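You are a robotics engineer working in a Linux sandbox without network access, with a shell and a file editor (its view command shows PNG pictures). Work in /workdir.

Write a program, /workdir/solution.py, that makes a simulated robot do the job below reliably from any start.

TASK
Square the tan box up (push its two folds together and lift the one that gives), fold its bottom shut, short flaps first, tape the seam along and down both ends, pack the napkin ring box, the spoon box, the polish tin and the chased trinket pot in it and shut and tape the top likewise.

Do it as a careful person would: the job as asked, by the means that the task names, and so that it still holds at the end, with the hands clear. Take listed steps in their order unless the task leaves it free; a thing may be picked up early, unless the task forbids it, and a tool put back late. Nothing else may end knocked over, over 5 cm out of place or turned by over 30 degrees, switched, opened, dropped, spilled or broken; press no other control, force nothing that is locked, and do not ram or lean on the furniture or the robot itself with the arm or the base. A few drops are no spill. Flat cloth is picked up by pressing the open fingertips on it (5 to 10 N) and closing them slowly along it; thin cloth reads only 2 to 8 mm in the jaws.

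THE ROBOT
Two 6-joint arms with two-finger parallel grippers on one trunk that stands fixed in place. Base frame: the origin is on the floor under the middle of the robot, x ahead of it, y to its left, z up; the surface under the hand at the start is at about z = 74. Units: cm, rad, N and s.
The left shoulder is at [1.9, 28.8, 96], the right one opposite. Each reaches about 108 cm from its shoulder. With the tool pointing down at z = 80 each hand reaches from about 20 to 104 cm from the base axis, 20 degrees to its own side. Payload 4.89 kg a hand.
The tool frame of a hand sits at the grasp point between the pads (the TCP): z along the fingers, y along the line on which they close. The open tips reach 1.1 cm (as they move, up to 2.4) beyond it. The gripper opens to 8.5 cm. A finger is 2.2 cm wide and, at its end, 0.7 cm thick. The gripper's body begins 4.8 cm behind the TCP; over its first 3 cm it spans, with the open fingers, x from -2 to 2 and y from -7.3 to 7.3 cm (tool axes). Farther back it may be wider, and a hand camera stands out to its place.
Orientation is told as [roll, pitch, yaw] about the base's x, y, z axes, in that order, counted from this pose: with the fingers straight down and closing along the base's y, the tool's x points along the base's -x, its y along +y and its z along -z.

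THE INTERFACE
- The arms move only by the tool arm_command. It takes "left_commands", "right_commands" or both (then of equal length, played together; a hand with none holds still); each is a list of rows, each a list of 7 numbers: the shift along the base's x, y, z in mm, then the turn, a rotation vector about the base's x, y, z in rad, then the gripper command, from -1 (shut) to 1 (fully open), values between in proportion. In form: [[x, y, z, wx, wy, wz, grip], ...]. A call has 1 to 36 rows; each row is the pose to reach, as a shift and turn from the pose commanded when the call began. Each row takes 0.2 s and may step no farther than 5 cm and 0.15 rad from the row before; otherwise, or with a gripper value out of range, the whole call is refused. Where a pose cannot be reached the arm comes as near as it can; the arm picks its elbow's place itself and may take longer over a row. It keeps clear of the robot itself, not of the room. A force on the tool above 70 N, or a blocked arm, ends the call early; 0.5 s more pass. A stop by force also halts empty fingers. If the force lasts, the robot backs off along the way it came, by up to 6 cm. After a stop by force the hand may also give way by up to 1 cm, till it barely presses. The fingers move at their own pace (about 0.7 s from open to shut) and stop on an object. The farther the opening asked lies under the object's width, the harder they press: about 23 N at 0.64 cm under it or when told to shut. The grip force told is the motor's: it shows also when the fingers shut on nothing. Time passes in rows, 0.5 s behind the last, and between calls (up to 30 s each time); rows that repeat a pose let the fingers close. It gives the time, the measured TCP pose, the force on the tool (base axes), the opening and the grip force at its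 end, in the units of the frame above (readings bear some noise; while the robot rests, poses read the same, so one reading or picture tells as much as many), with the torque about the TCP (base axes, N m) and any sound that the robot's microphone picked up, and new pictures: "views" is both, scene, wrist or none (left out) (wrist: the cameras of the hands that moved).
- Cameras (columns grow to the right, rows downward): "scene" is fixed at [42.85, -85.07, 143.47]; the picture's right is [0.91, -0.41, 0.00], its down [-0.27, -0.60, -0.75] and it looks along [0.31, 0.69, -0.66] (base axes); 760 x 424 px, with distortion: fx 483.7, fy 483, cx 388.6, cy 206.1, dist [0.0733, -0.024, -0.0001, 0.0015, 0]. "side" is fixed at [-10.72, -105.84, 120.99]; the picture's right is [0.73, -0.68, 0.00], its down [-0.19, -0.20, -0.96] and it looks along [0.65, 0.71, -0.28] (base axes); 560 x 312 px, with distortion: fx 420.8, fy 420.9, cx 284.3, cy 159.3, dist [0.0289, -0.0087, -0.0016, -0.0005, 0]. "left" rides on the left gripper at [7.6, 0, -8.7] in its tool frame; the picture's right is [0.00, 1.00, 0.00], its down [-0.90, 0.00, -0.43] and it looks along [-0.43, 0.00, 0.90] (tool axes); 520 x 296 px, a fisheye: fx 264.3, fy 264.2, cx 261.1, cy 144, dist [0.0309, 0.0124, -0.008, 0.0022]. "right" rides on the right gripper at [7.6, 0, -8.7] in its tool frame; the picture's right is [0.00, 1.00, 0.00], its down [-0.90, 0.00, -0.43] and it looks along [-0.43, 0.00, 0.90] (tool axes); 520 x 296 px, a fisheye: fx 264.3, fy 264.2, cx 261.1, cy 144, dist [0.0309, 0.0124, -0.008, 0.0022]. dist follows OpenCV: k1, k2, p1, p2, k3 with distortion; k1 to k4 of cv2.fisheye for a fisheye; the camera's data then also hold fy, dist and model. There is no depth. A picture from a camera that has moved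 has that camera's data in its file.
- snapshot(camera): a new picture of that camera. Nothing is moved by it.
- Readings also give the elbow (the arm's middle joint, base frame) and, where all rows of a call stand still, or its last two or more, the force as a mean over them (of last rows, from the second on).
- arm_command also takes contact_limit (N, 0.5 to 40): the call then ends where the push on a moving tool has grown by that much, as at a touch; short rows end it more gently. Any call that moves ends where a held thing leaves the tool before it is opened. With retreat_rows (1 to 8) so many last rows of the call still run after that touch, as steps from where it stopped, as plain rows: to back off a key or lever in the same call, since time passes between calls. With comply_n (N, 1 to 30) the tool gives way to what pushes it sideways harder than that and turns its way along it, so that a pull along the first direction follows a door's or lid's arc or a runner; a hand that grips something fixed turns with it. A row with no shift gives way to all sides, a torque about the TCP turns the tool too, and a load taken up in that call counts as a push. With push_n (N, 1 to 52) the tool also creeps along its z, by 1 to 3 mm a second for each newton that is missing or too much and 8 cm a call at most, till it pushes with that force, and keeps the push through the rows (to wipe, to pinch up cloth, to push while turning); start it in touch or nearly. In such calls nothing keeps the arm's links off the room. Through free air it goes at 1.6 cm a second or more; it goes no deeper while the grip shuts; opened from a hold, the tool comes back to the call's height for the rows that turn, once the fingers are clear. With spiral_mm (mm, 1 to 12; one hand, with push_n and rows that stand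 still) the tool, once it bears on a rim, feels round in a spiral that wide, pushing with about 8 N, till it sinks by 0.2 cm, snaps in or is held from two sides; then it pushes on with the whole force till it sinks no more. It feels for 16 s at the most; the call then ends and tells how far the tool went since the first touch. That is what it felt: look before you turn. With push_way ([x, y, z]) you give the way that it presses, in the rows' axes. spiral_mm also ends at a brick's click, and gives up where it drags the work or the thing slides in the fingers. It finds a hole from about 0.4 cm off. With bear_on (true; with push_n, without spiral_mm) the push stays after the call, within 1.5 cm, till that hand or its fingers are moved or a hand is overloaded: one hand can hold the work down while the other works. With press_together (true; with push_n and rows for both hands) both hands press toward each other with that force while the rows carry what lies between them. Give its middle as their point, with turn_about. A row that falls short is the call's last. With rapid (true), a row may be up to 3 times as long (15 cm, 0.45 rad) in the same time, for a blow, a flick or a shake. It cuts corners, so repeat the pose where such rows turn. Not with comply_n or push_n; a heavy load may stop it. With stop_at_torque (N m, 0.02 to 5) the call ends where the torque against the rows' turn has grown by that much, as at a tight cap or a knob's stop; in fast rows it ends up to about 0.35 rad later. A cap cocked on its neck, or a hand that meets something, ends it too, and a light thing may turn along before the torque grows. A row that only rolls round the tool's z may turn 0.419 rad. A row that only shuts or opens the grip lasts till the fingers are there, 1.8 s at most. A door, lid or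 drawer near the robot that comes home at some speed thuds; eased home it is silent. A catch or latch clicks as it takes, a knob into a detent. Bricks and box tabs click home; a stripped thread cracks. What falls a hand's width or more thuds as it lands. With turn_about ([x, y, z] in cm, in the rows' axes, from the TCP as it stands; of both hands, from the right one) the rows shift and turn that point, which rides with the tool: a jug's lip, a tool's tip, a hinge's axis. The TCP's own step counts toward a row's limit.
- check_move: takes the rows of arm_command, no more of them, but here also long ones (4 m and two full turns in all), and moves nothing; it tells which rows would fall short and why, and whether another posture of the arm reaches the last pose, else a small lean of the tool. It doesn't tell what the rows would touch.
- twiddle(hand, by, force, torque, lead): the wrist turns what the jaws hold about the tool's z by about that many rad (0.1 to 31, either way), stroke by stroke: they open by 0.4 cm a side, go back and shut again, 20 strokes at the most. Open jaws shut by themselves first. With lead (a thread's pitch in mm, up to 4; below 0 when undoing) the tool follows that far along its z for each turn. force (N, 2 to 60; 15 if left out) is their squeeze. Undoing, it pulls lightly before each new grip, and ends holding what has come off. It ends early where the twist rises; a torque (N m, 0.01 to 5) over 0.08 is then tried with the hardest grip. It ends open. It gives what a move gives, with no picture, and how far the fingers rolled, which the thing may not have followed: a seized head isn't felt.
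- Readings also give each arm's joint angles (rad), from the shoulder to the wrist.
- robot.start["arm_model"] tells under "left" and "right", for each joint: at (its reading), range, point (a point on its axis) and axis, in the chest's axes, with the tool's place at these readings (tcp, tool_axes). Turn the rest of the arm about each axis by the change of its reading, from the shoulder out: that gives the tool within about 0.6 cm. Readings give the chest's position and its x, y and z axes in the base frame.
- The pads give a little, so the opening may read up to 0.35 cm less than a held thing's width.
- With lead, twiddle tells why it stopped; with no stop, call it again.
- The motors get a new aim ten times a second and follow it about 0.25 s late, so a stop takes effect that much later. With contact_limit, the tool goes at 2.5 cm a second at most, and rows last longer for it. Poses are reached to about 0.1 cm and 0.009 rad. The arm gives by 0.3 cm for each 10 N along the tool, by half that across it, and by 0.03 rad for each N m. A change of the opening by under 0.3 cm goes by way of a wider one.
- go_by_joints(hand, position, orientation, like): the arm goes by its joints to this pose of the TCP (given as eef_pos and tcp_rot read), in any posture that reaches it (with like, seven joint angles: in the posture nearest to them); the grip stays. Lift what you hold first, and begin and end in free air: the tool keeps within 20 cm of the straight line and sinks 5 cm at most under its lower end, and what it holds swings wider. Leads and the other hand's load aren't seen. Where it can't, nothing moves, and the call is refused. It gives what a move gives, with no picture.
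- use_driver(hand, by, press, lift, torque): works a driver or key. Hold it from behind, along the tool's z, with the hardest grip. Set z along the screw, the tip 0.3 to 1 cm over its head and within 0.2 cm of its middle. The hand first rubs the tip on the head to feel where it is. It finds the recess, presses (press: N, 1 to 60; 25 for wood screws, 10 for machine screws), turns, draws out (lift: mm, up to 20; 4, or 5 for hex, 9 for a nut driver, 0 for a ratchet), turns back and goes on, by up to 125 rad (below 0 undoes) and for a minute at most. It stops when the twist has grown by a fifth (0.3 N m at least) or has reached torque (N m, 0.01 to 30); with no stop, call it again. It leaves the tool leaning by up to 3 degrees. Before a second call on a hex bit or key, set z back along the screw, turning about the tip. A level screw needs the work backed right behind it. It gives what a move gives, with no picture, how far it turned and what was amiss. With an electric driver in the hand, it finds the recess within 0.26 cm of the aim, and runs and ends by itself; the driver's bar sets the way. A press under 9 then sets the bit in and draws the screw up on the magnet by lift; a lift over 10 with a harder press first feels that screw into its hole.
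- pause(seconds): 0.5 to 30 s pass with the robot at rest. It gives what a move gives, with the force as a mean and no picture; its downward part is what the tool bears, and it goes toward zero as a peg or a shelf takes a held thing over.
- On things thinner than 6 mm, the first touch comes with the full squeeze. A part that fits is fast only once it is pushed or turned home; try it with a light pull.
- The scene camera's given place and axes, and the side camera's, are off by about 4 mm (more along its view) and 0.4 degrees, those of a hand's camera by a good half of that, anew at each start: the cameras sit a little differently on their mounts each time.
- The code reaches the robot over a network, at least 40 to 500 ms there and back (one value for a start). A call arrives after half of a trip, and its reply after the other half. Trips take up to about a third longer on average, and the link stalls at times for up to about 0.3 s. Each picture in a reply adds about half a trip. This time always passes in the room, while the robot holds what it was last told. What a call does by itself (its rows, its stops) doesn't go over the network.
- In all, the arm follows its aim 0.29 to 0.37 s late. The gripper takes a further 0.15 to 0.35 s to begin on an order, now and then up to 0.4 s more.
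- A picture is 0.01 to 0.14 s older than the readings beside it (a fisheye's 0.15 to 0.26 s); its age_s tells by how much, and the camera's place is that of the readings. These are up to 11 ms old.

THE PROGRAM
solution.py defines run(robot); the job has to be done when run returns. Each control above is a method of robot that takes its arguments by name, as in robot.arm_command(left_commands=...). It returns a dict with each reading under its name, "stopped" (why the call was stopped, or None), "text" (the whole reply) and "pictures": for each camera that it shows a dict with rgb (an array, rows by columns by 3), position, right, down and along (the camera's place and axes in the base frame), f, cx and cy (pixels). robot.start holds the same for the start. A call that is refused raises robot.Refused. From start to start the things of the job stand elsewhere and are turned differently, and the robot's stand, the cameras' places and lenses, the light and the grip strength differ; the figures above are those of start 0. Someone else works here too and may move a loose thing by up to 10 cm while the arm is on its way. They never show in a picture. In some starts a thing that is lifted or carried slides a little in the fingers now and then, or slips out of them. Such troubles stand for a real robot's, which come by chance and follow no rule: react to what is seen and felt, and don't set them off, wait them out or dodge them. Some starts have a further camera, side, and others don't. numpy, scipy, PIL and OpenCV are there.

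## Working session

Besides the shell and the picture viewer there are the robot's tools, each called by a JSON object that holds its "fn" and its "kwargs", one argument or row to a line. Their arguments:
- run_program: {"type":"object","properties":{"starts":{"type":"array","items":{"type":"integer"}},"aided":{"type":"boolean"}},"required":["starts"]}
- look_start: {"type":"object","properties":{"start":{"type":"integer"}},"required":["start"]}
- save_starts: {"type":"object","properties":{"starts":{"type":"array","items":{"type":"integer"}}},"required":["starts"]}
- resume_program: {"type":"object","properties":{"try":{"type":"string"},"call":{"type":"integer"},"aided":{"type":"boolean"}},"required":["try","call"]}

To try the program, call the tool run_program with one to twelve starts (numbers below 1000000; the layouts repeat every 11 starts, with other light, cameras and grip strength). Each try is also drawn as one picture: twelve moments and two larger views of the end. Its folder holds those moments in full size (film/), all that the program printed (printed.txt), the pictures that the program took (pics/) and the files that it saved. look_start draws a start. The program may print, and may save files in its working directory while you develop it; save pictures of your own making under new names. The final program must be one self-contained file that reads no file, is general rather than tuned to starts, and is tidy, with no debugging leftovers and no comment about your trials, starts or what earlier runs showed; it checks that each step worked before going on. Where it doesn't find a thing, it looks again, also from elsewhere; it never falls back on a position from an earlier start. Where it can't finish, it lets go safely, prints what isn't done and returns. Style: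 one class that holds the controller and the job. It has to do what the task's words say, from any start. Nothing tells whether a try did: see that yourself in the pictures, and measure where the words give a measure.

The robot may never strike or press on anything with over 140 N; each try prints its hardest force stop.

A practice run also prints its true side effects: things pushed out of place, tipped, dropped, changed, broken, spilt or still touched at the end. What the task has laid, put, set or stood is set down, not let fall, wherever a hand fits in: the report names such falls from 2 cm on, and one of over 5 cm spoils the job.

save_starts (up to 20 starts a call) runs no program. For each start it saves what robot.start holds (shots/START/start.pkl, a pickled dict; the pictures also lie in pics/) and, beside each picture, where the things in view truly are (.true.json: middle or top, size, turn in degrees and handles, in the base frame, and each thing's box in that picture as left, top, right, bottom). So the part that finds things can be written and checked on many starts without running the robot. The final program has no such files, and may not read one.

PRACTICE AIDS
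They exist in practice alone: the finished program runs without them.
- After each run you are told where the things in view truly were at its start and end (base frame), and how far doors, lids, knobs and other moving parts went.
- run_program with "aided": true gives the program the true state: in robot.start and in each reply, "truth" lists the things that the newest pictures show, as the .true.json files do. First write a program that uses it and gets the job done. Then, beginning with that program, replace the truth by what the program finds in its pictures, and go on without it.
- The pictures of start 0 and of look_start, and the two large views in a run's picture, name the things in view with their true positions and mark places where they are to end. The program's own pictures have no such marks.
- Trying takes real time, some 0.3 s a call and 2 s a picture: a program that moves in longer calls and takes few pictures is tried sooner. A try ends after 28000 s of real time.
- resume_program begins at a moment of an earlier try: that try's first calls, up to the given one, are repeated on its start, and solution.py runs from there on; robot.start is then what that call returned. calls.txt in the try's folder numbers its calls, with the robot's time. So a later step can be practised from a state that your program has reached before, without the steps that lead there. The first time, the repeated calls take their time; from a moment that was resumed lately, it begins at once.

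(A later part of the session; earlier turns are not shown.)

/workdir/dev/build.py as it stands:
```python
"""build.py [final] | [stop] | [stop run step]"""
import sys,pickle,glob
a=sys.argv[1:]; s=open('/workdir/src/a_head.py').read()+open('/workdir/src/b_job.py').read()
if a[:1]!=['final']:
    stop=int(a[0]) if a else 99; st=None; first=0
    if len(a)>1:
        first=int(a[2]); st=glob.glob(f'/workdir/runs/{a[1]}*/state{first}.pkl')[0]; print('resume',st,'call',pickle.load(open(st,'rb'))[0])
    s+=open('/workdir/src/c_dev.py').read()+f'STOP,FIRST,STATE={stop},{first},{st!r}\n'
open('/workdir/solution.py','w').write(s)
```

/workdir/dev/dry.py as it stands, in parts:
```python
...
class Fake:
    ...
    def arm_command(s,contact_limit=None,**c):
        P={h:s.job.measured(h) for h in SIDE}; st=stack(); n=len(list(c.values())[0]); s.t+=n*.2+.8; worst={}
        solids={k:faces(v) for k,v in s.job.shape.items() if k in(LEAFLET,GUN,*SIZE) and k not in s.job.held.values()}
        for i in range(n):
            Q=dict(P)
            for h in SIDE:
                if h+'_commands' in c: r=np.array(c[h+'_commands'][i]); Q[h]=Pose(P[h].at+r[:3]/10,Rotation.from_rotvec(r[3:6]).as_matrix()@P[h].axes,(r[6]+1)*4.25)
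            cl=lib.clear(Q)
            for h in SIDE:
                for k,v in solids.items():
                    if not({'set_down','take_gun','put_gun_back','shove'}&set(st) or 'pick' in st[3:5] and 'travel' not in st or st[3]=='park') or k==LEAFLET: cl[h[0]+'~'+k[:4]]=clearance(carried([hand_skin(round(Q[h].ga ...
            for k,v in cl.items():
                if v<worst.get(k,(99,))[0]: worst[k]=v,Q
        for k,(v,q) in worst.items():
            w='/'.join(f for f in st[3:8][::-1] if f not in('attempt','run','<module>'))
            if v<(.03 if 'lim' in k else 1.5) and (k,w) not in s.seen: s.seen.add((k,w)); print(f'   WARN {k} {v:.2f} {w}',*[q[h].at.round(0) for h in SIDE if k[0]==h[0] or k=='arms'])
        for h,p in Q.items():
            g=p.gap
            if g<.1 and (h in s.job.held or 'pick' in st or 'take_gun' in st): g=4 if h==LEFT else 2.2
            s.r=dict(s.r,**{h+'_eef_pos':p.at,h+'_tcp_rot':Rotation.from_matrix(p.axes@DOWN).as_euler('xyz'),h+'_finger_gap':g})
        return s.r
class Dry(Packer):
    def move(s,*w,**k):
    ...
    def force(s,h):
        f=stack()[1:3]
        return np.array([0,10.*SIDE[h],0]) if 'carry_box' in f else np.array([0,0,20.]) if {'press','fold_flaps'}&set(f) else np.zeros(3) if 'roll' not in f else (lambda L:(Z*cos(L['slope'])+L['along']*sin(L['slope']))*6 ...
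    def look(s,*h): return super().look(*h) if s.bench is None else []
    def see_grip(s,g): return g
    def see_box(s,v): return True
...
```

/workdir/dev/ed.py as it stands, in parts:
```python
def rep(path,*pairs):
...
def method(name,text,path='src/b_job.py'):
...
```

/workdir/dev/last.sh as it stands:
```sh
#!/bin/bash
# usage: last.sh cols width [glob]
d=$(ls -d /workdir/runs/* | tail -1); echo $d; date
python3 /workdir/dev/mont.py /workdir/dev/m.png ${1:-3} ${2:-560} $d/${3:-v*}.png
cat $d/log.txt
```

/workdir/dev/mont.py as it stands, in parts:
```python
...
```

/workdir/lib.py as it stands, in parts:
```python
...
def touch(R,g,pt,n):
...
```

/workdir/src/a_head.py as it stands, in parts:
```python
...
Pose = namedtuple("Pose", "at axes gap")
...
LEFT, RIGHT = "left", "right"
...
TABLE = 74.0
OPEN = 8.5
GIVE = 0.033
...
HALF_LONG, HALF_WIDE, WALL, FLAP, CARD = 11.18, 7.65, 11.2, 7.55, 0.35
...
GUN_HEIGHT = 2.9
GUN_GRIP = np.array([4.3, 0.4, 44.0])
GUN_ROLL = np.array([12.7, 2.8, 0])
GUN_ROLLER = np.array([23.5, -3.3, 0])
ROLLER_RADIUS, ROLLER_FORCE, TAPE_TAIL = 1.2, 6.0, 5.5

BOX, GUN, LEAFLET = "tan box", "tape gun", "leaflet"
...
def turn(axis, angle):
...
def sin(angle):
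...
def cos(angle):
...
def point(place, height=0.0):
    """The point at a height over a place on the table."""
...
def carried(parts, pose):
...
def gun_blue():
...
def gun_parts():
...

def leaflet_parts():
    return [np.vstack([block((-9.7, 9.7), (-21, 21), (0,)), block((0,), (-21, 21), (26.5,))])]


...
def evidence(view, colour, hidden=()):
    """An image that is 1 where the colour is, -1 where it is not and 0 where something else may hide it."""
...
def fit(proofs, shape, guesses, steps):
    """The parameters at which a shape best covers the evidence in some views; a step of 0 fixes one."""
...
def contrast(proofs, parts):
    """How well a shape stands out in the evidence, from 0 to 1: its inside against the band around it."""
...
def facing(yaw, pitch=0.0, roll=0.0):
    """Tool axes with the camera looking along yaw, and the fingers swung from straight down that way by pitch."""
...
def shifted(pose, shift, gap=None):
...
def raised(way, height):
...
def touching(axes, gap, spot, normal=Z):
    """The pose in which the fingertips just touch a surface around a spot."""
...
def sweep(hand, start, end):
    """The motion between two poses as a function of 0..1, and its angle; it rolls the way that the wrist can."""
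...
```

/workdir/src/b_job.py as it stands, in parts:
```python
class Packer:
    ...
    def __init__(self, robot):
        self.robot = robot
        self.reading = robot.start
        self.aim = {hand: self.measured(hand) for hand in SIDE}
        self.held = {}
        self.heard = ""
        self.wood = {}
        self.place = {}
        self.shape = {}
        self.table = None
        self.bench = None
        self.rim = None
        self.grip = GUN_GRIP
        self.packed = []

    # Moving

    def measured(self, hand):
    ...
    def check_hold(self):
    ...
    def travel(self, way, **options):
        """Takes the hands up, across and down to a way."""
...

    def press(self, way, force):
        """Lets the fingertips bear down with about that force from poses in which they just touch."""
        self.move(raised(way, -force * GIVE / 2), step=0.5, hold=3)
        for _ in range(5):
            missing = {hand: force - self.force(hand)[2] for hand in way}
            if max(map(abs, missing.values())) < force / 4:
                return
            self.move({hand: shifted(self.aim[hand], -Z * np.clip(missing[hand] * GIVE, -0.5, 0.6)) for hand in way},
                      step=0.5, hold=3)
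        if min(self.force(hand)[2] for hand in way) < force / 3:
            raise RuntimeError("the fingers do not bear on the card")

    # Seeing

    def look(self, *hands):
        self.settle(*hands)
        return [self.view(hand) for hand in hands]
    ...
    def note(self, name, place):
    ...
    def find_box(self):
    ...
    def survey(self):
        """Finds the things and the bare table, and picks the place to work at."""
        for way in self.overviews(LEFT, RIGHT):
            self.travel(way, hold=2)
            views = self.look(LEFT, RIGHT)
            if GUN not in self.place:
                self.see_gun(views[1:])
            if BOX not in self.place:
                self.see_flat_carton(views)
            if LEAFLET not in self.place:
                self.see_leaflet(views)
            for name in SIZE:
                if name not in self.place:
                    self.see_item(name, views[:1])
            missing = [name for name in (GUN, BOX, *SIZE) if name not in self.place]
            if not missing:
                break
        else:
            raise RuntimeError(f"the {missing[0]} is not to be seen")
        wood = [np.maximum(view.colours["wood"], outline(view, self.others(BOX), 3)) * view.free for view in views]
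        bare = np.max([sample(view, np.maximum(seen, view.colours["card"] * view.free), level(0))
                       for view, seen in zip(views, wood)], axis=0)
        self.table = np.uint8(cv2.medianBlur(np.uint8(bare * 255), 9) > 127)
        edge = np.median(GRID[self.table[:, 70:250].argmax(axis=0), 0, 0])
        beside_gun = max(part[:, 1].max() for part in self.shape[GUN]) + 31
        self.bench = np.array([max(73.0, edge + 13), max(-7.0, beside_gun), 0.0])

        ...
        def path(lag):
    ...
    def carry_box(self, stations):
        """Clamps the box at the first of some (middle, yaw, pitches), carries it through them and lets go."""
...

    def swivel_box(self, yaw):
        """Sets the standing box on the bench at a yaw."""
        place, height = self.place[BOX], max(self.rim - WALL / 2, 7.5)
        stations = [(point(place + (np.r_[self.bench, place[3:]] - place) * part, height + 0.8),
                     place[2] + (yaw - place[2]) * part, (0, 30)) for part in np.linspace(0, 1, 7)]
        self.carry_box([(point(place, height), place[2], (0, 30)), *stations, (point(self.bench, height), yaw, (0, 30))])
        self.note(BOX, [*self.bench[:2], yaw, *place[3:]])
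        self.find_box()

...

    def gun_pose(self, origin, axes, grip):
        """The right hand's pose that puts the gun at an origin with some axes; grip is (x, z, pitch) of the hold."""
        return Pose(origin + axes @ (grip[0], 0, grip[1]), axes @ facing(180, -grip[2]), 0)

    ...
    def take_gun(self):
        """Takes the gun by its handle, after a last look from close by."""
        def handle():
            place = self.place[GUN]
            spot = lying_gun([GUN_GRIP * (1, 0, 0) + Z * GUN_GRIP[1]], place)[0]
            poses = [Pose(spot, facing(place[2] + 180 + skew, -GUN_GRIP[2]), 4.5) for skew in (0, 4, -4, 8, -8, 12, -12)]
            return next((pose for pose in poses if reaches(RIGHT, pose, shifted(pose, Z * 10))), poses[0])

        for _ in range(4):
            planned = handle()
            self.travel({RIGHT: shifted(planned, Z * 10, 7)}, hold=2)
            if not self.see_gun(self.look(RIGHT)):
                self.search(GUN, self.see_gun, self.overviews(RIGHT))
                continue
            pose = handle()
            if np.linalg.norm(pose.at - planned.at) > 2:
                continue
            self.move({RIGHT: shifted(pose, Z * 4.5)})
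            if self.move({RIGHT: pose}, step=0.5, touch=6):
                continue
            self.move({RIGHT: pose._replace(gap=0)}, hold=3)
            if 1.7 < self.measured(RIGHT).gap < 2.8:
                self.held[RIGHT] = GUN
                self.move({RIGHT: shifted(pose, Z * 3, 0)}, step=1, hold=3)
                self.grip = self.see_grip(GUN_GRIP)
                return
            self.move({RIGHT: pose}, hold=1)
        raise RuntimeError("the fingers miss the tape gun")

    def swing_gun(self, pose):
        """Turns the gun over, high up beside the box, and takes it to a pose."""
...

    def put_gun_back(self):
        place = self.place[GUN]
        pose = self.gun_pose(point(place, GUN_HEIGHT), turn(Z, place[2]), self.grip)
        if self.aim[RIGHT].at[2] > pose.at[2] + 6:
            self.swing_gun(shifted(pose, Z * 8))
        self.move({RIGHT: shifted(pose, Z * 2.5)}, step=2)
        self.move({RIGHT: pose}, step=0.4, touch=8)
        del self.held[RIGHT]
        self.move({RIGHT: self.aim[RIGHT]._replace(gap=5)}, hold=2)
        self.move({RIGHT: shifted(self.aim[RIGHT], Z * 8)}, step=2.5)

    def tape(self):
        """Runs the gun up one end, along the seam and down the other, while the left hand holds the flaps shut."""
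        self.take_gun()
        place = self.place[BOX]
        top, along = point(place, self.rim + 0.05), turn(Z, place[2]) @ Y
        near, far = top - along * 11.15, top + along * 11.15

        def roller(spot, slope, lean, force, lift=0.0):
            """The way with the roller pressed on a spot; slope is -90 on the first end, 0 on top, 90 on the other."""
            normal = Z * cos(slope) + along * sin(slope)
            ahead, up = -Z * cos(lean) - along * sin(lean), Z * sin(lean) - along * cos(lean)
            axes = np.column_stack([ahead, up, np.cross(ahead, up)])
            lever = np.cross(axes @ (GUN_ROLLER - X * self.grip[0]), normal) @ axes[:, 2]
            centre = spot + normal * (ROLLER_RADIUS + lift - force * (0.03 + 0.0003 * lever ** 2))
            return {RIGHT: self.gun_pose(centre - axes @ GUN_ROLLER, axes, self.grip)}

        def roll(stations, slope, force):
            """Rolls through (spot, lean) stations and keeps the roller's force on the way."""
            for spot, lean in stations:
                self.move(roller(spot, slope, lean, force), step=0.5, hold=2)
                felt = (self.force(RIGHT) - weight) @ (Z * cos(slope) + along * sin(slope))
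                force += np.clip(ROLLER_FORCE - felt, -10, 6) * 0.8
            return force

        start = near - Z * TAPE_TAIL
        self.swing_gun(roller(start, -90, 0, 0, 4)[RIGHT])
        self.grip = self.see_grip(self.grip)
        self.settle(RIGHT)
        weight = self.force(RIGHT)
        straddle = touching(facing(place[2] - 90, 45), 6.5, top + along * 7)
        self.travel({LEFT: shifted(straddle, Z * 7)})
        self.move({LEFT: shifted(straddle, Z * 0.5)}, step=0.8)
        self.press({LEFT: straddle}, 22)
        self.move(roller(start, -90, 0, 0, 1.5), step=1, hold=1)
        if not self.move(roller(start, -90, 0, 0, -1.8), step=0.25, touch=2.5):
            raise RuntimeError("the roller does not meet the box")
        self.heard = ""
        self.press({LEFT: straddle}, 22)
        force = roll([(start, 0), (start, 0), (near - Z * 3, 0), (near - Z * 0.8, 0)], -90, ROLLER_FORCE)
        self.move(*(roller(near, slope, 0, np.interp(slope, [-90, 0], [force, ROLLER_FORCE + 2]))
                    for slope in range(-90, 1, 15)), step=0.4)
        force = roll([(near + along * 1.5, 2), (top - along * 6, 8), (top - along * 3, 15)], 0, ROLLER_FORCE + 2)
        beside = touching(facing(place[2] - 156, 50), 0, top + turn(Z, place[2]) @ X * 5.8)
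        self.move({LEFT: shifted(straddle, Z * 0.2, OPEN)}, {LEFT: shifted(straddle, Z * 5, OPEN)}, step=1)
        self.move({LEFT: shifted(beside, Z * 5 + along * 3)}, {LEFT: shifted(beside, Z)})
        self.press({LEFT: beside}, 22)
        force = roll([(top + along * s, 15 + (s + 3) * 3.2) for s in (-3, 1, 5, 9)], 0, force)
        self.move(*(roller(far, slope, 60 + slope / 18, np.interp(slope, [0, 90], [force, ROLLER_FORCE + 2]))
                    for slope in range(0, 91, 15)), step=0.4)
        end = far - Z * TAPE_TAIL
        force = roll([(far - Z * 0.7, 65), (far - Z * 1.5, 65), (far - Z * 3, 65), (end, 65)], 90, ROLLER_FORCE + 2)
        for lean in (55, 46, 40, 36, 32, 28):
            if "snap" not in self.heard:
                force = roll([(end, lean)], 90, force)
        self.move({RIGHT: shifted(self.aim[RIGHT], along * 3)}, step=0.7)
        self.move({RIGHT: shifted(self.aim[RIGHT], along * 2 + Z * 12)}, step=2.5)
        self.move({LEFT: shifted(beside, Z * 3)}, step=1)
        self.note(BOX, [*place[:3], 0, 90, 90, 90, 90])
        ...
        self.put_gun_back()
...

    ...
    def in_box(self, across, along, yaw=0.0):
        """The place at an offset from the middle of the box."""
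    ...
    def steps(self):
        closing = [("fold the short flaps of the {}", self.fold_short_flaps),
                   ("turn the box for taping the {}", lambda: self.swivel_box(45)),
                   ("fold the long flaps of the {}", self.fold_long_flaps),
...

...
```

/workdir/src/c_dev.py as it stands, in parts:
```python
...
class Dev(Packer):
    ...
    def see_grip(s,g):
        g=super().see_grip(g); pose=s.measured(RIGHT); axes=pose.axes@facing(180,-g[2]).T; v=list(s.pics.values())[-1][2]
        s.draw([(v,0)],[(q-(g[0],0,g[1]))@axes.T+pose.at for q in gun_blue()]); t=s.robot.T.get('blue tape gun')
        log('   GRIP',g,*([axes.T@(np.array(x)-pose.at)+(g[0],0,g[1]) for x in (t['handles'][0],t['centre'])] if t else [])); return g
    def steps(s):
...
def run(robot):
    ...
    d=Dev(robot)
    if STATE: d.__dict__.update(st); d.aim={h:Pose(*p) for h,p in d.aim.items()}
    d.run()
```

View /workdir/dev/m.png

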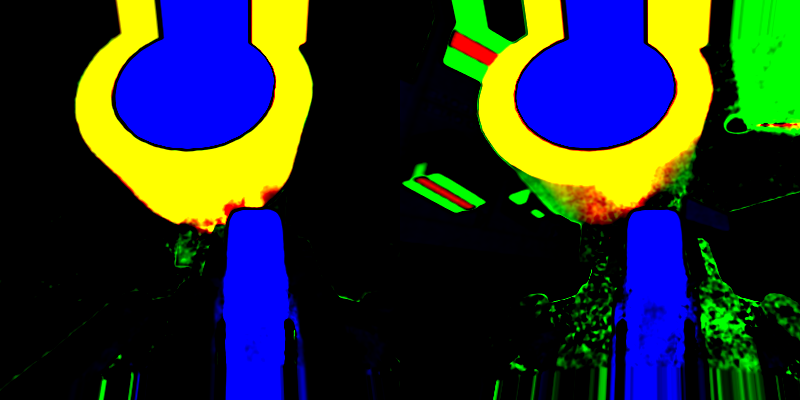

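```bash
cd /workdir && cat > /tmp/e.py <<'E'
import sys; sys.path.insert(0,'/workdir/dev')
from ed import *
rep(A,"GUN_GRIP = np.array([4.3, 0.4, 44.0])","GUN_GRIP = np.array([4.3, 0.0, 0.4, 44.0])",
"ROLLER_RADIUS, ROLLER_FORCE, TAPE_TAIL = 1.2, 6.0, 5.5","ROLLER_RADIUS, TAPE_TAIL = 1.2, 5.5\nTAPING_PLACE = np.array([0.0, -4.0, 52.0])")
method('swivel_box','''
    def swivel_box(self):
        """Sets the standing box where both arms can work along its seam."""
        place, height = self.place[BOX], max(self.rim - WALL / 2, 7.5)
        places = np.linspace(place[:3], self.bench + TAPING_PLACE, 7)
        self.carry_box([(point(each, height + lift), each[2], (0, 30))
                        for each, lift in [(places[0], 0), *product(places, [0.8]), (places[-1], 0)]])
        self.note(BOX, [*places[-1], *place[3:]])
        self.find_box()
''')
rep(B,"lambda: self.swivel_box(45)","self.swivel_box")
method('gun_pose','''
    def gun_pose(self, origin, axes):
        """The right hand's pose that puts the gun at an origin with some axes."""
        return Pose(origin + axes @ (self.grip[0], *GUN_GRIP[1:3]), axes @ facing(180, -self.grip[3]), 0)
''')
method('see_grip','''
    def see_grip(self, steps):
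        """Measures where and at what pitch the right hand holds the gun."""
        pose = self.measured(RIGHT)

        def shape(grip):
            return carried([(part - grip[:3]) @ facing(180, -grip[3]) for part in gun_blue()], pose)

        proofs = [(view, evidence(view, "blue")) for view in self.look(RIGHT)]
        self.grip = fit(proofs, shape, [self.grip], steps)
        if contrast(proofs, shape(self.grip)) < 0.5:
            raise RuntimeError("the tape gun sits askew in the fingers")
''')
rep(B,"[GUN_GRIP * (1, 0, 0) + Z * GUN_GRIP[1]]","[GUN_GRIP[:3]]","-GUN_GRIP[2]), 4.5)","-GUN_GRIP[3]), 4.5)",
'''                self.move({RIGHT: shifted(pose, Z * 3, 0)}, step=1, hold=3)
                self.grip = self.see_grip(GUN_GRIP)
''','''                self.grip = GUN_GRIP
                self.see_grip([0.3, 0.2, 0.3, 0])
                self.move({RIGHT: shifted(pose, Z * 4, 0)}, step=1)
''',"turn(Z, place[2]), self.grip)","turn(Z, place[2]))")
method('tape','''
    def tape(self):
        """Runs the gun up one end, along the seam and down the other, while the left hand holds the flaps shut."""
        self.take_gun()
        place = self.place[BOX]
        top, along = point(place, self.rim + 0.05), turn(Z, place[2]) @ Y
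        near, far = top - along * HALF_LONG, top + along * HALF_LONG
        offset = np.zeros(3)

        def roller(spot, slope, lean, force=0.0):
            """The way with the roller pressed on a spot, the normal there and how far the roller gives per newton."""
            normal = Z * cos(slope) + along * sin(slope)
            ahead, up = -Z * cos(lean) - along * sin(lean), Z * sin(lean) - along * cos(lean)
            axes = np.column_stack([ahead, up, np.cross(ahead, up)])
            give = GIVE + 0.0003 * (np.cross(axes @ (GUN_ROLLER - X * self.grip[0]), normal) @ axes[:, 2]) ** 2
            centre = spot + offset + normal * (ROLLER_RADIUS - force * give)
            return {RIGHT: self.gun_pose(centre - axes @ GUN_ROLLER, axes)}, normal, give

        def roll(*stations):
            """Rolls through (spot, slope, lean) stations; the slope is -90 on the first end, 0 on top, then 90."""
            for spot, slope, lean in stations:
                force = np.interp(abs(slope), [0, 90], [11, 6])
                for _ in range(8):
                    way, normal, give = roller(spot, slope, lean, force)
                    self.move(way, step=0.5, hold=2)
                    felt = (self.force(RIGHT) - weight) @ normal
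                    offset[:] += normal * (np.clip(0.7 * give * (felt - force), -0.3, 0.4) if felt > 1.5 else -0.3)
                    if felt > force / 2:
                        break
                else:
                    raise RuntimeError("the roller does not bear on the box")

        start, end = near - Z * TAPE_TAIL, far - Z * TAPE_TAIL
        self.swing_gun(roller(start - along * 4, -90, 0)[0][RIGHT])
        self.see_grip([0.4, 0.2, 0, 3])
        weight = self.force(RIGHT)
        straddle = touching(facing(place[2] - 90, 45), 6.5, top + along * 7)
        self.travel({LEFT: shifted(straddle, Z * 7)})
        self.move({LEFT: straddle, **roller(start - along * 1.5, -90, 0)[0]}, step=0.8)
        self.press({LEFT: straddle}, 25)
        self.heard = ""
        roll(*((near - Z * down, -90, 0) for down in (TAPE_TAIL, TAPE_TAIL, 3, 0.6)))
        roll(*((near, slope, 0) for slope in range(-72, 1, 18)))
        roll((top - along * 9, 0, 3), (top - along * 6, 0, 8), (top - along * 3, 0, 15))
        beside = touching(facing(place[2] - 156, 50), 0, top + turn(Z, place[2]) @ X * 5.8)
        self.move({LEFT: shifted(straddle, Z * 0.2, OPEN)}, {LEFT: shifted(straddle, Z * 5, OPEN)}, step=1)
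        self.move({LEFT: shifted(beside, Z * 5 + along * 3)}, {LEFT: shifted(beside, Z)})
        self.press({LEFT: beside}, 25)
        roll(*((top + along * run, 0, 15 + (run + 3) * 3.2) for run in (0, 3, 6, 9)))
        roll(*((far, slope, 60 + slope / 18) for slope in range(0, 91, 18)))
        roll(*((far - Z * down, 90, 65) for down in (1.2, 3, TAPE_TAIL)))
        whole = "snap" not in self.heard
        self.heard = ""
        for lean in (55, 46, 40, 36, 32, 28):
            if "snap" not in self.heard:
                roll((end, 90, lean))
        self.move({RIGHT: shifted(self.aim[RIGHT], along * 3)}, step=0.7)
        self.move({RIGHT: shifted(self.aim[RIGHT], along * 2 + Z * 12)}, step=2.5)
        self.move({LEFT: shifted(beside, Z * 3)}, step=1)
        self.note(BOX, [*place[:3], 0, 90, 90, 90, 90])
        self.move({LEFT: shifted(beside, Z * 8 + Y * 10)})
        self.put_gun_back()
        self.find_box()
        if not whole:
            raise RuntimeError("the tape broke on the way")
''')
rep('src/c_dev.py','''        g=super().see_grip(g); pose=s.measured(RIGHT); axes=pose.axes@facing(180,-g[2]).T;''','''        super().see_grip(g); g=s.grip; pose=s.measured(RIGHT); axes=pose.axes@facing(180,-g[3]).T;''',
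"[(q-(g[0],0,g[1]))","[(q-g[:3])","+(g[0],0,g[1]) for","+(g[0],0,.4) for")
rep('dev/dry.py',"v<(.03 if 'lim' in k else 1.5)","v<(.03 if 'lim' in k else 6 if k=='arms' else 1.5)","*6)(inspect","*L['force'])(inspect")
E
python3 /tmp/e.py; python3 dev/dry.py 6 2>&1 | cut -c1-200 | head -20; python3 dev/build.py 16 028 7
```

```text
start 6
  park polish tin [72. 17.  0.] -> [74. 24.  0.] (340, 0, 0) 0.3s
  park napkin ring box [101.  13. -41.] -> [ 92.  18. -41.] (0, 25, 0) 0.2s
  park spoon box [ 82.  13. 100.] -> [ 82.  32. 100.] (180, 0, 0) 0.3s
Traceback (most recent call last):
  File "/workdir/dev/dry.py", line 51, in <module>
    r=Fake(k); r.job=j=Dry(r); print('start',k); j.run(); print('  bench',j.bench,'leaflet',j.place.get(LEAFLET),'time',round(r.t))
                                                 ~~~~~^^
  File "<string>", line 1232, in run
  File "/workdir/dev/dry.py", line 49, in attempt
    def attempt(s,f): f()
                      ~^^
  File "<string>", line 1102, in tape
  File "<string>", line 1086, in roll
  File "/workdir/dev/dry.py", line 36, in force
    return np.array([0,10.*SIDE[h],0]) if 'carry_box' in f else np.array([0,0,20.]) if {'press','fold_flaps'}&set(f) else np.zeros(3) if 'roll' not in f else (lambda L:(Z*cos(L['slope'])+L['along']*si
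                                                                                                                                                              ~~~~~~~~~~~~~~~~~~~~~~~~~~~~~~~~~~~~~~~~~~
  File "/workdir/dev/dry.py", line 36, in <lambda>
    return np.array([0,10.*SIDE[h],0]) if 'carry_box' in f else np.array([0,0,20.]) if {'press','fold_flaps'}&set(f) else np.zeros(3) if 'roll' not in f else (lambda L:(Z*cos(L['slope'])+L['along']*si
                                                                                                                                                                                           ~^^^^^^^^^
resume /workdir/runs/028_start7/state7.pkl call 72
```

```bash
cd /workdir && sed -i "s/(Z\*cos(L\['slope'\])+L\['along'\]\*sin(L\['slope'\]))/L['normal']/; s/np.array(\[0,0,20.\]) if {'press','fold_flaps'}&set(f)/Z*next(x.frame.f_locals.get('force',20) for x in inspect.stack(0) if x.function in('press','fold_flaps')) if {'press','fold_flaps'}\&set(f)/" dev/dry.py; python3 dev/dry.py 6 2>&1 | cut -c1-200 | head -20
```

```text
start 6
  park polish tin [72. 17.  0.] -> [74. 24.  0.] (340, 0, 0) 0.3s
  park napkin ring box [101.  13. -41.] -> [ 92.  18. -41.] (0, 25, 0) 0.2s
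  park spoon box [ 82.  13. 100.] -> [ 82.  32. 100.] (180, 0, 0) 0.3s
   WARN rlim 0.02 lay_on_side/tip_box/carry_box/travel [ 88. -20.  95.]
   WARN l~poli 1.21 pack [73.  4. 78.]
   WARN l~chas 1.20 pack [ 73. -10.  79.]
The box is packed, and taped at the bottom and the top.
  bench [73.   -2.59  0.  ] leaflet [115.05 -18.4    5.82] time 829
```

{"fn": "resume_program", "kwargs": {
  "try": "028_start7",
  "call": 72,
  "aided": true
}}

```text
start 7: the program ran to its end; ended at 285 s after 42 calls; force stops 0; side effects: order carton back bottom is still touched; order carton front bottom is still touched; order gun is still touched; picture: runs/029_start7/film.png
truly, at the start (base frame, cm): tan box middle [76.5, -2.5, 74.2], turned -90.0 degrees; napkin ring box middle [79.1, 32.4, 76.2], turned 133.0 degrees; tan box inside top [71.5, -2.5, 81.8], turned -90.0 degrees; spoon box middle [65.6, 31.2, 75.3], turned 130.0 degrees; polish tin middle [75.6, 16.8, 75.5], turned 123.0 degrees; chased trinket pot middle [95.1, 10.9, 75.9], turned -151.0 degrees; tan box right bottom flap middle [67.5, -21.0, 74.4], turned to -0.0 degrees (shut 90.0, open 0.0); tan box back bottom flap middle [67.1, -17.5, 75.1], turned to 0.0 degrees (shut 90.0, open 0.0); tan box right wall middle [76.5, -21.0, 74.4], turned to 2.0 degrees (shut 90.0, open 0.0); tan box back wall middle [76.5, -17.5, 75.1], turned to 178.0 degrees (shut 90.0, open 0.0); tan box right top flap middle [85.5, -21.0, 74.4], turned to -0.0 degrees (shut 90.0, open 0.0); blue tape gun middle [78.9, -43.6, 76.9], turned 10.0 degrees; tan box back top flap middle [85.9, -17.5, 75.1], turned to 0.0 degrees (shut 90.0, open 0.0); tan box front bottom flap middle [67.1, -2.5, 74.2],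 turned to 0.0 degrees (shut 90.0, open 0.0); tan box left bottom flap middle [67.5, 1.0, 74.8], turned to 0.0 degrees (shut 90.0, open 0.0); tan box left wall middle [76.5, 1.0, 74.8], turned to 2.0 degrees (shut 90.0, open 0.0)
truly, at the end (base frame, cm): tan box middle [68.6, -14.9, 87.2], turned -38.0 degrees; napkin ring box middle [79.1, 32.4, 76.2], turned 133.0 degrees; tan box inside top [73.3, -8.8, 92.1], turned -38.0 degrees; spoon box middle [65.6, 31.2, 75.3], turned 130.0 degrees; polish tin middle [76.2, 18.1, 75.5], turned 123.0 degrees; chased trinket pot middle [95.1, 10.9, 75.9], turned -151.0 degrees; tan box left bottom flap middle [67.5, -4.3, 92.3], turned to 90.0 degrees (shut 90.0, open 0.0); tan box left wall middle [64.5, -2.0, 87.1], turned to 90.0 degrees (shut 90.0, open 0.0); tan box back bottom flap middle [75.7, -5.8, 92.7], turned to 90.3 degrees (shut 90.0, open 0.0); tan box front bottom flap middle [71.0, -11.9, 92.7], turned to 90.3 degrees (shut 90.0, open 0.0); tan box back wall middle [78.1, -2.8, 87.2], turned to 90.0 degrees (shut 90.0, open 0.0); tan box right bottom flap middle [79.2, -13.4, 92.3], turned to 90.0 degrees (shut 90.0, open 0.0); tan box left top flap middle [64.5, -2.0, 78.1], turned to 0.0 degrees (shut 90.0, open 0.0); blue tape gun middle [85.3, -18.4, 89.9], turned -38.0 degrees; tan box back top flap middle [78.0, -2.8, 77.8], turned to 0.9 degrees (shut 90.0, open 0.0); tan box right wall middle [82.2, -15.7, 87.2], turned to 90.0 degrees (shut 90.0, open 0.0)
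truly, parts that move: tan box right bottom flap turns from 90 (shut) to 0 (open) degrees: -0 at the start, -0 to 145 on the way, 90 at the end; tan box back bottom flap turns from 90 (shut) to 0 (open) degrees: 0 at the start, 0 to 90.3 on the way, 90.3 at the end; tan box right wall turns from 90 (shut) to 0 (open) degrees: 2 at the start, 2 to 91.6 on the way, 90 at the end; tan box back wall turns from 90 (shut) to 0 (open) degrees: 178 at the start, 88.4 to 178 on the way, 90 at the end; tan box right top flap turns from 90 (shut) to 0 (open) degrees: -0 at the start, -0 to -0 on the way, -0 at the end; tan box back top flap turns from 90 (shut) to 0 (open) degrees: 0 at the start, 0 to 0.9 on the way, 0.9 at the end; tan box front bottom flap turns from 90 (shut) to 0 (open) degrees: 0 at the start, 0 to 90.3 on the way, 90.3 at the end; tan box left bottom flap turns from 90 (shut) to 0 (open) degrees: 0 at the start, 0 to 143.4 on the way, 90 at the end
Stopped, because the roller does not bear on the box. Not done: tape the bottom, lay the box on its side, stand it top up, pack the spoon box, pack the napkin ring box, pack the polish tin, pack the chased trinket pot, fold the short flaps of the top.
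```

```bash
cd /workdir && dev/last.sh 4 450 | grep -v "swivel\|fold_fl\|find_box\|take_gun" | cut -c1-150
```

```text
/workdir/runs/029_start7
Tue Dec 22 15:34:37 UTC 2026
=== step 7 turn the box for taping the bottom (call 72) 15:31:30
   SEE tan box [72.88 -9.02 50.58  1.36 88.   88.   -0.66  0.22] c=0.94 TRUE [73.15 -9.25 87.1 ] 52.0 leftB=86.1 leftW=90.4 rightB=87 rightW=90.4
=== step 8 fold the long flaps of the bottom (call 82) 15:32:02
   SEE tan box [73.17 -8.79 50.33  0.57 88.   88.   51.39 51.84] c=0.93 TRUE [73.4 -8.9 87.1] 52.0 backB=50 frontB=50.1 leftB=87.2 leftW=90.2 rightB=8
=== step 9 tape the bottom (call 91) 15:32:46
   SEE tape gun [ 70.3  -47.06   9.57] c=0.97 TRUE [70.0, -46.9, 76.9] 10.0 0
   GRIP [ 4.52  0.17  0.33 44.  ] [-0.28 -0.1  -0.16] [ 9.06  1.76 -0.17]
100 [260] tape/swing_gun r [ 88.  -21.8 106. ] F[ 1  0 -4] g2.2
   GRIP [ 4.18  0.23  0.33 49.98] [-0.38  0.04 -0.06] [ 8.97  1.78 -0.12]
102 [264] tape/travel l [ 66.7  -3.3 101.6] F[0 1 0] g6.5
103 [266] tape l [66.7 -3.5 95.3] F[ 3 -1 10] g6.6 r [ 86.3 -20.1 106.8] F[ 1 -1 -2] g2.2 heard: thud
104 [268] tape/press l [66.8 -3.5 94.9] F[ 1 -2 11] g6.6
105 [270] tape/press l [66.8 -3.4 94.8] F[ 1 -2 15] g6.7
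106 [271] tape/press l [66.8 -3.5 94.7] F[ 2 -3 21] g6.8
107 [274] tape/roll r [ 84.3 -18.5 107.2] F[ 2 -1  5] g2.2
108 [275] tape/roll r [ 84.1 -18.3 107.2] F[ 2 -1  5] g2.1
109 [277] tape/roll r [ 83.8 -18.2 107.2] F[ 2 -1  6] g2.1
110 [278] tape/roll r [ 83.6 -18.  107.2] F[ 2 -1  6] g2.1
111 [280] tape/roll r [ 83.3 -17.8 107.3] F[ 2 -1  4] g2.1
112 [282] tape/roll r [ 83.  -17.6 107.5] F[1 0 7] g0.0
113 [283] tape/roll r [ 82.9 -17.4 107.5] F[ 1 -1  9] g0.0
114 [285] tape/roll r [ 82.7 -17.3 107.5] F[ 2 -1 10] g0.0
!!! TROUBLE the roller does not bear on the box
```

```bash
cd /workdir && ls runs/029_start7 runs/029_start7/film; grep "^103\|^112" runs/029_start7/log.txt | cut -c1-400; python3 dev/mont.py dev/m.png 2 760 $(ls runs/029_start7/film/* | tail -4)
```

```text
runs/029_start7:
calls.txt
film
film.png
log.txt
pics
printed.txt
solution.py
state7.pkl
state8.pkl
state9.pkl
v081_left.pkl
v081_left.png
v082_right.pkl
v082_right.png
v090_left.pkl
v090_left.png
v091_right.pkl
v091_right.png
v093_right.pkl
v093_right.png
v097_right.pkl
v097_right.png
v101_right.pkl
v101_right.png

runs/029_start7/film:
00_150s.png
01_162s.png
02_173s.png
03_183s.png
04_193s.png
05_205s.png
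06_205s.png
07_221s.png
08_240s.png
09_257s.png
10_271s.png
11_285s.png
103 [266] tape l [66.7 -3.5 95.3] F[ 3 -1 10] g6.6 r [ 86.3 -20.1 106.8] F[ 1 -1 -2] g2.2 heard: thud
112 [282] tape/roll r [ 83.  -17.6 107.5] F[1 0 7] g0.0
```

View /workdir/dev/m.png

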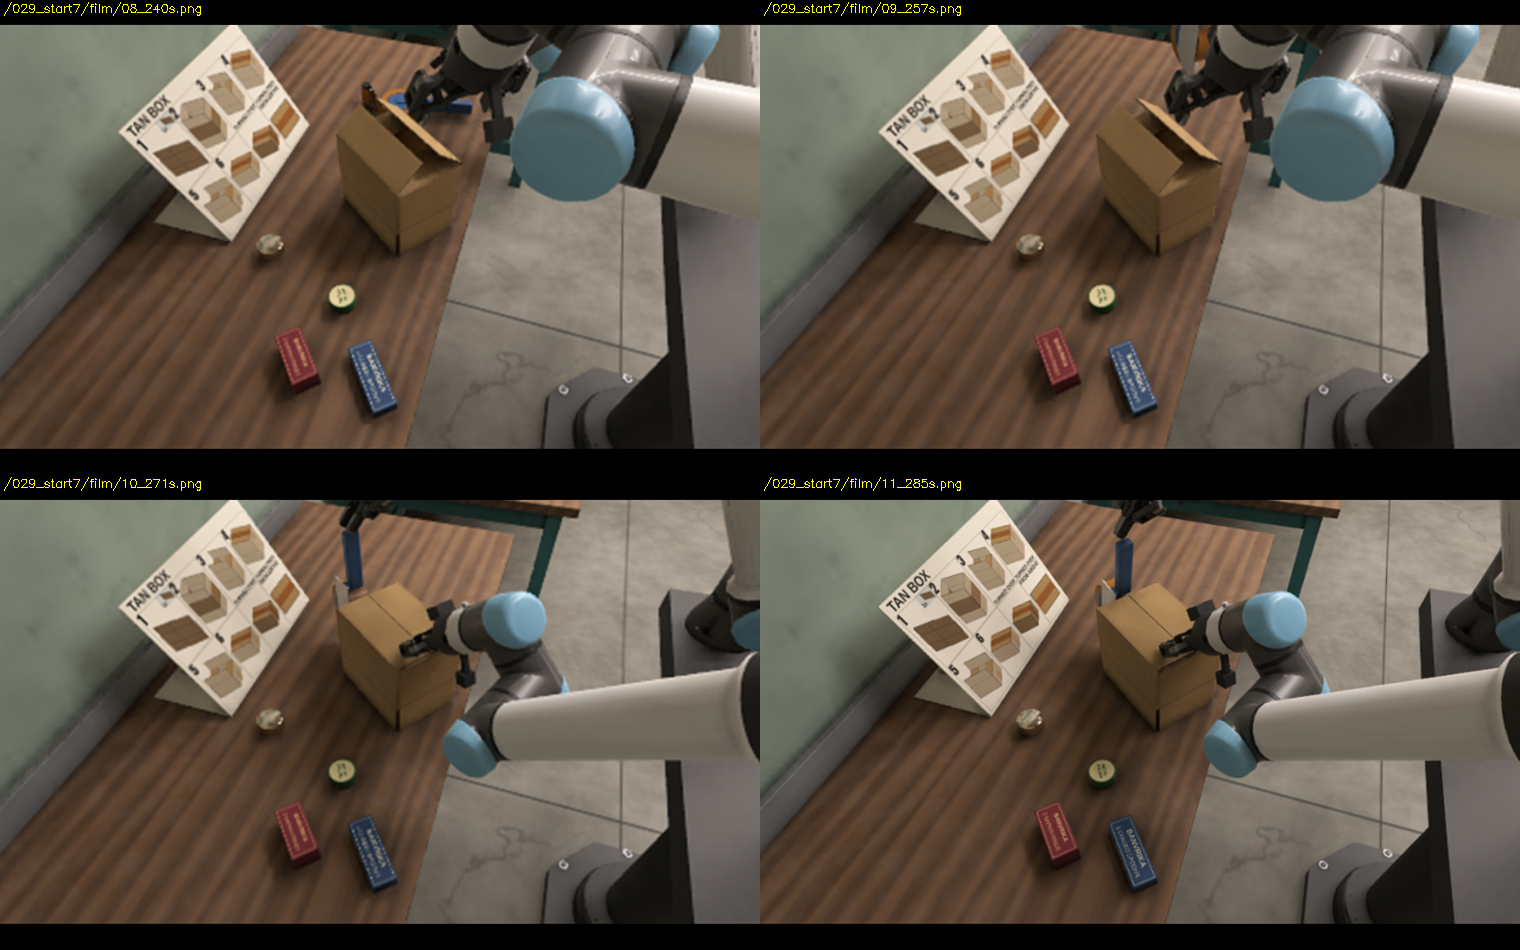

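```bash
cd /workdir && cat > /tmp/e.py <<'E'
import sys; sys.path.insert(0,'/workdir/dev')
from ed import *
method('press','''
    def press(self, way, force):
        """Lets the fingertips bear down with about that force from poses in which they just touch."""
        self.move(raised(way, -force * GIVE * 0.8), step=0.5, hold=3)
        self.bear(way, force)

    def bear(self, hands, force):
        for _ in range(5):
            missing = {hand: force - self.force(hand)[2] for hand in hands}
            if max(map(abs, missing.values())) < force / 4:
                return
            self.move({hand: shifted(self.aim[hand], -Z * np.clip(missing[hand] * GIVE, -0.5, 0.6)) for hand in hands},
                      step=0.5, hold=3)
        if min(self.force(hand)[2] for hand in hands) < force / 3:
            raise RuntimeError("the fingers do not bear on the card")
''')
method('gun_pose','''
    def gun_pose(self, origin, axes):
        """The right hand's pose that puts the gun at an origin with some axes."""
        return Pose(origin + axes @ (self.grip[0], *GUN_GRIP[1:3]), axes @ facing(180, -self.grip[3]), 0)

    def upright_gun(self, roller, lean=0.0):
        """The pose with the gun's roller at a point and its handle above it, leaning along the seam."""
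        along = turn(Z, self.place[BOX][2]) @ Y
        ahead, up = -Z * cos(lean) - along * sin(lean), Z * sin(lean) - along * cos(lean)
        axes = np.column_stack([ahead, up, np.cross(ahead, up)])
        return self.gun_pose(roller - axes @ GUN_ROLLER, axes)

    def gun_above(self, pose, height):
        """The pose, raised or lowered so that the gun is at a height over the table."""
        return shifted(pose, Z * (TABLE + height - np.vstack(held_gun(gun_parts(), pose, self.grip))[:, 2].min()))
''')
method('see_grip','''
    def see_grip(self, steps):
        """Measures where and at what pitch the right hand holds the gun; False if it has slid far."""
        shape = partial(held_gun, gun_blue(), self.measured(RIGHT))
        proofs = [(view, evidence(view, "blue")) for view in self.look(RIGHT)]
        grip = fit(proofs, shape, [self.grip], steps)
        sound = contrast(proofs, shape(grip)) > 0.6 and np.all(abs(grip - GUN_GRIP) < (2, 1, 1, 20))
        if sound:
            self.grip = grip
        return sound
''')
rep(B,'''                self.held[RIGHT] = GUN
                self.grip = GUN_GRIP
                self.see_grip([0.3, 0.2, 0.3, 0])
                self.move({RIGHT: shifted(pose, Z * 4, 0)}, step=1)
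''','''                self.held[RIGHT] = GUN
''','''            if 1.7 < self.measured(RIGHT).gap < 2.8:
''','''            self.grip = GUN_GRIP
            if 1.7 < self.measured(RIGHT).gap < 2.8 and self.see_grip([0.3, 0.2, 0.3, 0]):
''')
method('swing_gun','''
    def carry_gun(self, goal):
        """Takes the gun to a pose, close above the table, and turns it over well clear of the box."""
        now = self.aim[RIGHT]
        aside = self.upright_gun(point(self.bench - Y * 38))
        ways = [{RIGHT: self.gun_above(now, 5)}]
        for start, end in ((now, aside), (aside, goal)):
            between, angle = sweep(RIGHT, start, end)
            count = int(max(angle / 7.5, np.linalg.norm((end.at - start.at)[:2]) / 3)) + 2
            ways += [{RIGHT: self.gun_above(between(part), 5)} for part in np.linspace(0, 1, count)[1:]]
        self.move(*ways, step=3.5, hold=2)
        self.check_hold()

    def reseat_gun(self):
        """Stands the upright gun on its roller and slides the fingers down its handle to the roll."""
        if self.force(RIGHT)[2] < -2.5:
            self.move({RIGHT: self.gun_above(self.aim[RIGHT], -2)}, step=0.5, touch=3)
        loose = self.aim[RIGHT]._replace(gap=3.2)
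        self.move({RIGHT: loose}, hold=1)
        self.move({RIGHT: self.gun_above(loose, -1.5)}, step=0.5, touch=6)
        self.move({RIGHT: shifted(self.aim[RIGHT], Z * 0.5)}, {RIGHT: shifted(self.aim[RIGHT], Z * 0.5, 0)}, hold=3)
        self.check_hold()
        self.grip = np.r_[GUN_GRIP[0], self.grip[1:]]
''')
method('put_gun_back','''
    def put_gun_back(self):
        if self.aim[RIGHT].at[2] > TABLE + 18:
            height = np.vstack(self.shape[BOX])[:, 2].max() - TABLE + 4
            past = self.upright_gun(point(self.in_box(0, -HALF_LONG - 6)))
            self.move(*({RIGHT: self.gun_above(pose, height)} for pose in (self.aim[RIGHT], past)), step=3.5)
        pose = self.gun_pose(point(self.gun_home, GUN_HEIGHT), turn(Z, self.gun_home[2]))
        self.carry_gun(pose)
        self.move({RIGHT: shifted(pose, Z * 1.5)}, step=2)
        self.move({RIGHT: pose}, step=0.4, touch=8)
        del self.held[RIGHT]
        self.note(GUN, self.gun_home)
        self.move({RIGHT: self.aim[RIGHT]._replace(gap=5)}, hold=2)
        self.move({RIGHT: shifted(self.aim[RIGHT], Z * 8)}, step=2.5)
''')
method('tape','''
    def tape(self):
        """Runs the gun up one end, along the seam and down the other, while the left hand holds the flaps shut."""
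        place = self.place[BOX]
        top, along = point(place, self.rim + 0.05), turn(Z, place[2]) @ Y
        near, far = top - along * HALF_LONG, top + along * HALF_LONG
        start, end = near - Z * TAPE_TAIL, far - Z * TAPE_TAIL
        offset = np.zeros(3)

        def roll(*stations):
            """Rolls through (spot, slope, lean) stations; the slope is -90 on the first end, 0 on top, then 90."""
            for spot, slope, lean in stations:
                normal, force = Z * cos(slope) + along * sin(slope), np.interp(abs(slope), [0, 90], [11, 6])
                lever = (GUN_ROLLER[0] - self.grip[0]) * sin(lean - slope) + GUN_ROLLER[1] * cos(lean - slope)
                give = GIVE + 0.0003 * lever ** 2
                for _ in range(6):
                    pose = self.upright_gun(spot + offset + normal * (ROLLER_RADIUS - force * give), lean)
                    self.move({RIGHT: pose}, step=0.5, hold=2)
                    self.check_hold()
                    felt = (self.force(RIGHT) - weight) @ normal
                    offset[:] += normal * (np.clip(0.7 * give * (felt - force), -0.3, 0.4) if felt > 1.5 else -0.3)
                    if felt > force / 2:
                        break
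                else:
                    raise RuntimeError("the roller does not bear on the box")

        straddle = touching(facing(place[2] - 90, 45), 6.5, top + along * 7)
        self.travel({LEFT: shifted(straddle, Z * 7)})
        self.move({LEFT: straddle}, step=0.8)
        self.press({LEFT: straddle}, 25)
        self.take_gun()
        self.bear([LEFT], 25)
        self.carry_gun(self.upright_gun(start - along * 4))
        for _ in range(3):
            self.move({RIGHT: self.upright_gun(start - along * 2)}, step=2, hold=3)
            weight = self.force(RIGHT)
            if weight[2] < -2 and self.see_grip([0.4, 0.2, 0, 3]):
                break
            self.reseat_gun()
        else:
            raise RuntimeError("the tape gun sits askew in the fingers")
        self.heard = ""
        roll(*((near - Z * down, -90, 0) for down in (TAPE_TAIL, TAPE_TAIL, 3, 0.6)))
        roll(*((near, slope, 0) for slope in range(-72, 1, 18)))
        roll((top - along * 9, 0, 3), (top - along * 6, 0, 8), (top - along * 3, 0, 15))
        beside = touching(facing(place[2] - 156, 50), 0, top + turn(Z, place[2]) @ X * 5.8)
        self.move({LEFT: shifted(straddle, Z * 0.2, OPEN)}, {LEFT: shifted(straddle, Z * 5, OPEN)}, step=1)
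        self.move({LEFT: shifted(beside, Z * 5 + along * 3)}, {LEFT: shifted(beside, Z)})
        self.press({LEFT: beside}, 25)
        roll(*((top + along * run, 0, 15 + (run + 3) * 3.2) for run in (-3, 0, 3, 6, 9)))
        roll(*((far, slope, 60 + slope / 18) for slope in range(0, 91, 18)))
        roll(*((far - Z * down, 90, 65) for down in (1.2, 3, TAPE_TAIL)))
        whole = "snap" not in self.heard
        self.heard = ""
        for lean in (55, 46, 40, 36, 32, 28):
            if "snap" not in self.heard:
                roll((end, 90, lean))
        self.note(BOX, [*place[:3], 0, 90, 90, 90, 90])
        self.move({RIGHT: shifted(self.aim[RIGHT], along * 2.5)}, {RIGHT: self.upright_gun(far + along * 2.5 + Z * 3, 10)},
                  step=1.5)
        self.put_gun_back()
        self.move({LEFT: shifted(beside, Z * 3)}, step=1)
        self.find_box()
        if not whole:
            raise RuntimeError("the tape broke on the way")
''')
rep(A,"def leaflet_parts():",'''def held_gun(parts, pose, grip):
    """The gun in a hand; grip is the TCP's place in the gun's frame and the fingers' pitch toward the roller."""
    return carried([(part - grip[:3]) @ facing(180, -grip[3]) for part in parts], pose)


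def leaflet_parts():''')
rep(B,"        self.grip = GUN_GRIP\n        self.packed","        self.gun_home = None\n        self.grip = GUN_GRIP\n        self.packed",
"        beside_gun = max(","        self.gun_home = self.place[GUN]\n        beside_gun = max(")
rep('src/c_dev.py',"super().see_grip(g); g=s.grip","ok=super().see_grip(g); g=s.grip","else [])); return g","else []),ok); return ok",
"d.aim={h:Pose(*p) for h,p in d.aim.items()}","d.aim={h:Pose(*p) for h,p in d.aim.items()}; d.gun_home=d.place[GUN] if d.gun_home is None else d.gun_home")
rep('dev/dry.py',"def see_grip(s,g): return g","def see_grip(s,g): return True","else np.zeros(3) if 'roll'","else -4*Z if 'roll'","L['normal']*L['force']","L['normal']*L['force']-4*Z")
E
python3 /tmp/e.py; python3 dev/dry.py 6 7 2>&1 | cut -c1-200 | head -20; python3 dev/build.py 16 029 9
```

```text
start 6
  park polish tin [72. 17.  0.] -> [74. 24.  0.] (340, 0, 0) 0.3s
  park napkin ring box [101.  13. -41.] -> [ 92.  18. -41.] (0, 25, 0) 0.2s
  park spoon box [ 82.  13. 100.] -> [ 82.  32. 100.] (180, 0, 0) 0.3s
Stopped, because the fingers do not bear on the card. Not done: tape the bottom, lay the box on its side, stand it top up, pack the spoon box, pack the napkin ring box, pack the polish tin, pack the c
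  bench [73.   -2.59  0.  ] leaflet [115.05 -18.4    5.82] time 271
start 7
  park polish tin [75. 17.  0.] -> [74. 18.  0.] (0, 0, 0) 0.2s
Stopped, because the fingers do not bear on the card. Not done: tape the bottom, lay the box on its side, stand it top up, pack the spoon box, pack the napkin ring box, pack the polish tin, pack the c
  bench [73.   -5.44  0.  ] leaflet [113.66 -10.05  -0.41] time 229
resume /workdir/runs/029_start7/state9.pkl call 91
```

```bash
cd /workdir && sed -i "s/('press','fold_flaps')/('bear','fold_flaps')/; s/{'press','fold_flaps'}/{'bear','fold_flaps'}/; s/if k\[0\]==h\[0\] or k=='arms'\])/if k[0]==h[0] or k=='arms'],*[arm_joints(h,q[h]).round(2) for h in SIDE if k==h[0]+'lim'])/" dev/dry.py; python3 dev/dry.py 6 7 2>&1 | cut -c1-200 | head -20
```

```text
start 6
  park polish tin [72. 17.  0.] -> [74. 24.  0.] (340, 0, 0) 0.2s
  park napkin ring box [101.  13. -41.] -> [ 92.  18. -41.] (0, 25, 0) 0.2s
  park spoon box [ 82.  13. 100.] -> [ 82.  32. 100.] (180, 0, 0) 0.3s
   WARN rlim 0.02 lay_on_side/tip_box/carry_box/travel [ 88. -20.  95.] [-0.15  0.9   1.05  1.79  0.48 -3.03]
   WARN l~poli 1.21 pack [73.  4. 78.]
   WARN l~chas 1.20 pack [ 73. -10.  79.]
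The box is packed, and taped at the bottom and the top.
  bench [73.   -2.59  0.  ] leaflet [115.05 -18.4    5.82] time 828
start 7
  park polish tin [75. 17.  0.] -> [74. 18.  0.] (0, 0, 0) 0.2s
   WARN rlim 0.02 lay_on_side/tip_box/carry_box/travel [ 76. -25. 100.] [-0.26  0.58  1.44  1.65  0.51  3.04]
   WARN rlim -0.04 lay_on_side/tip_box/carry_box [ 87. -22.  93.] [-0.18  0.9   1.09  1.76  0.49 -3.09]
   WARN l~poli 1.21 pack [73.  2. 78.]
   WARN l~chas 1.20 pack [ 73. -12.  79.]
The box is packed, and taped at the bottom and the top.
  bench [73.   -5.44  0.  ] leaflet [113.66 -10.05  -0.41] time 785
```

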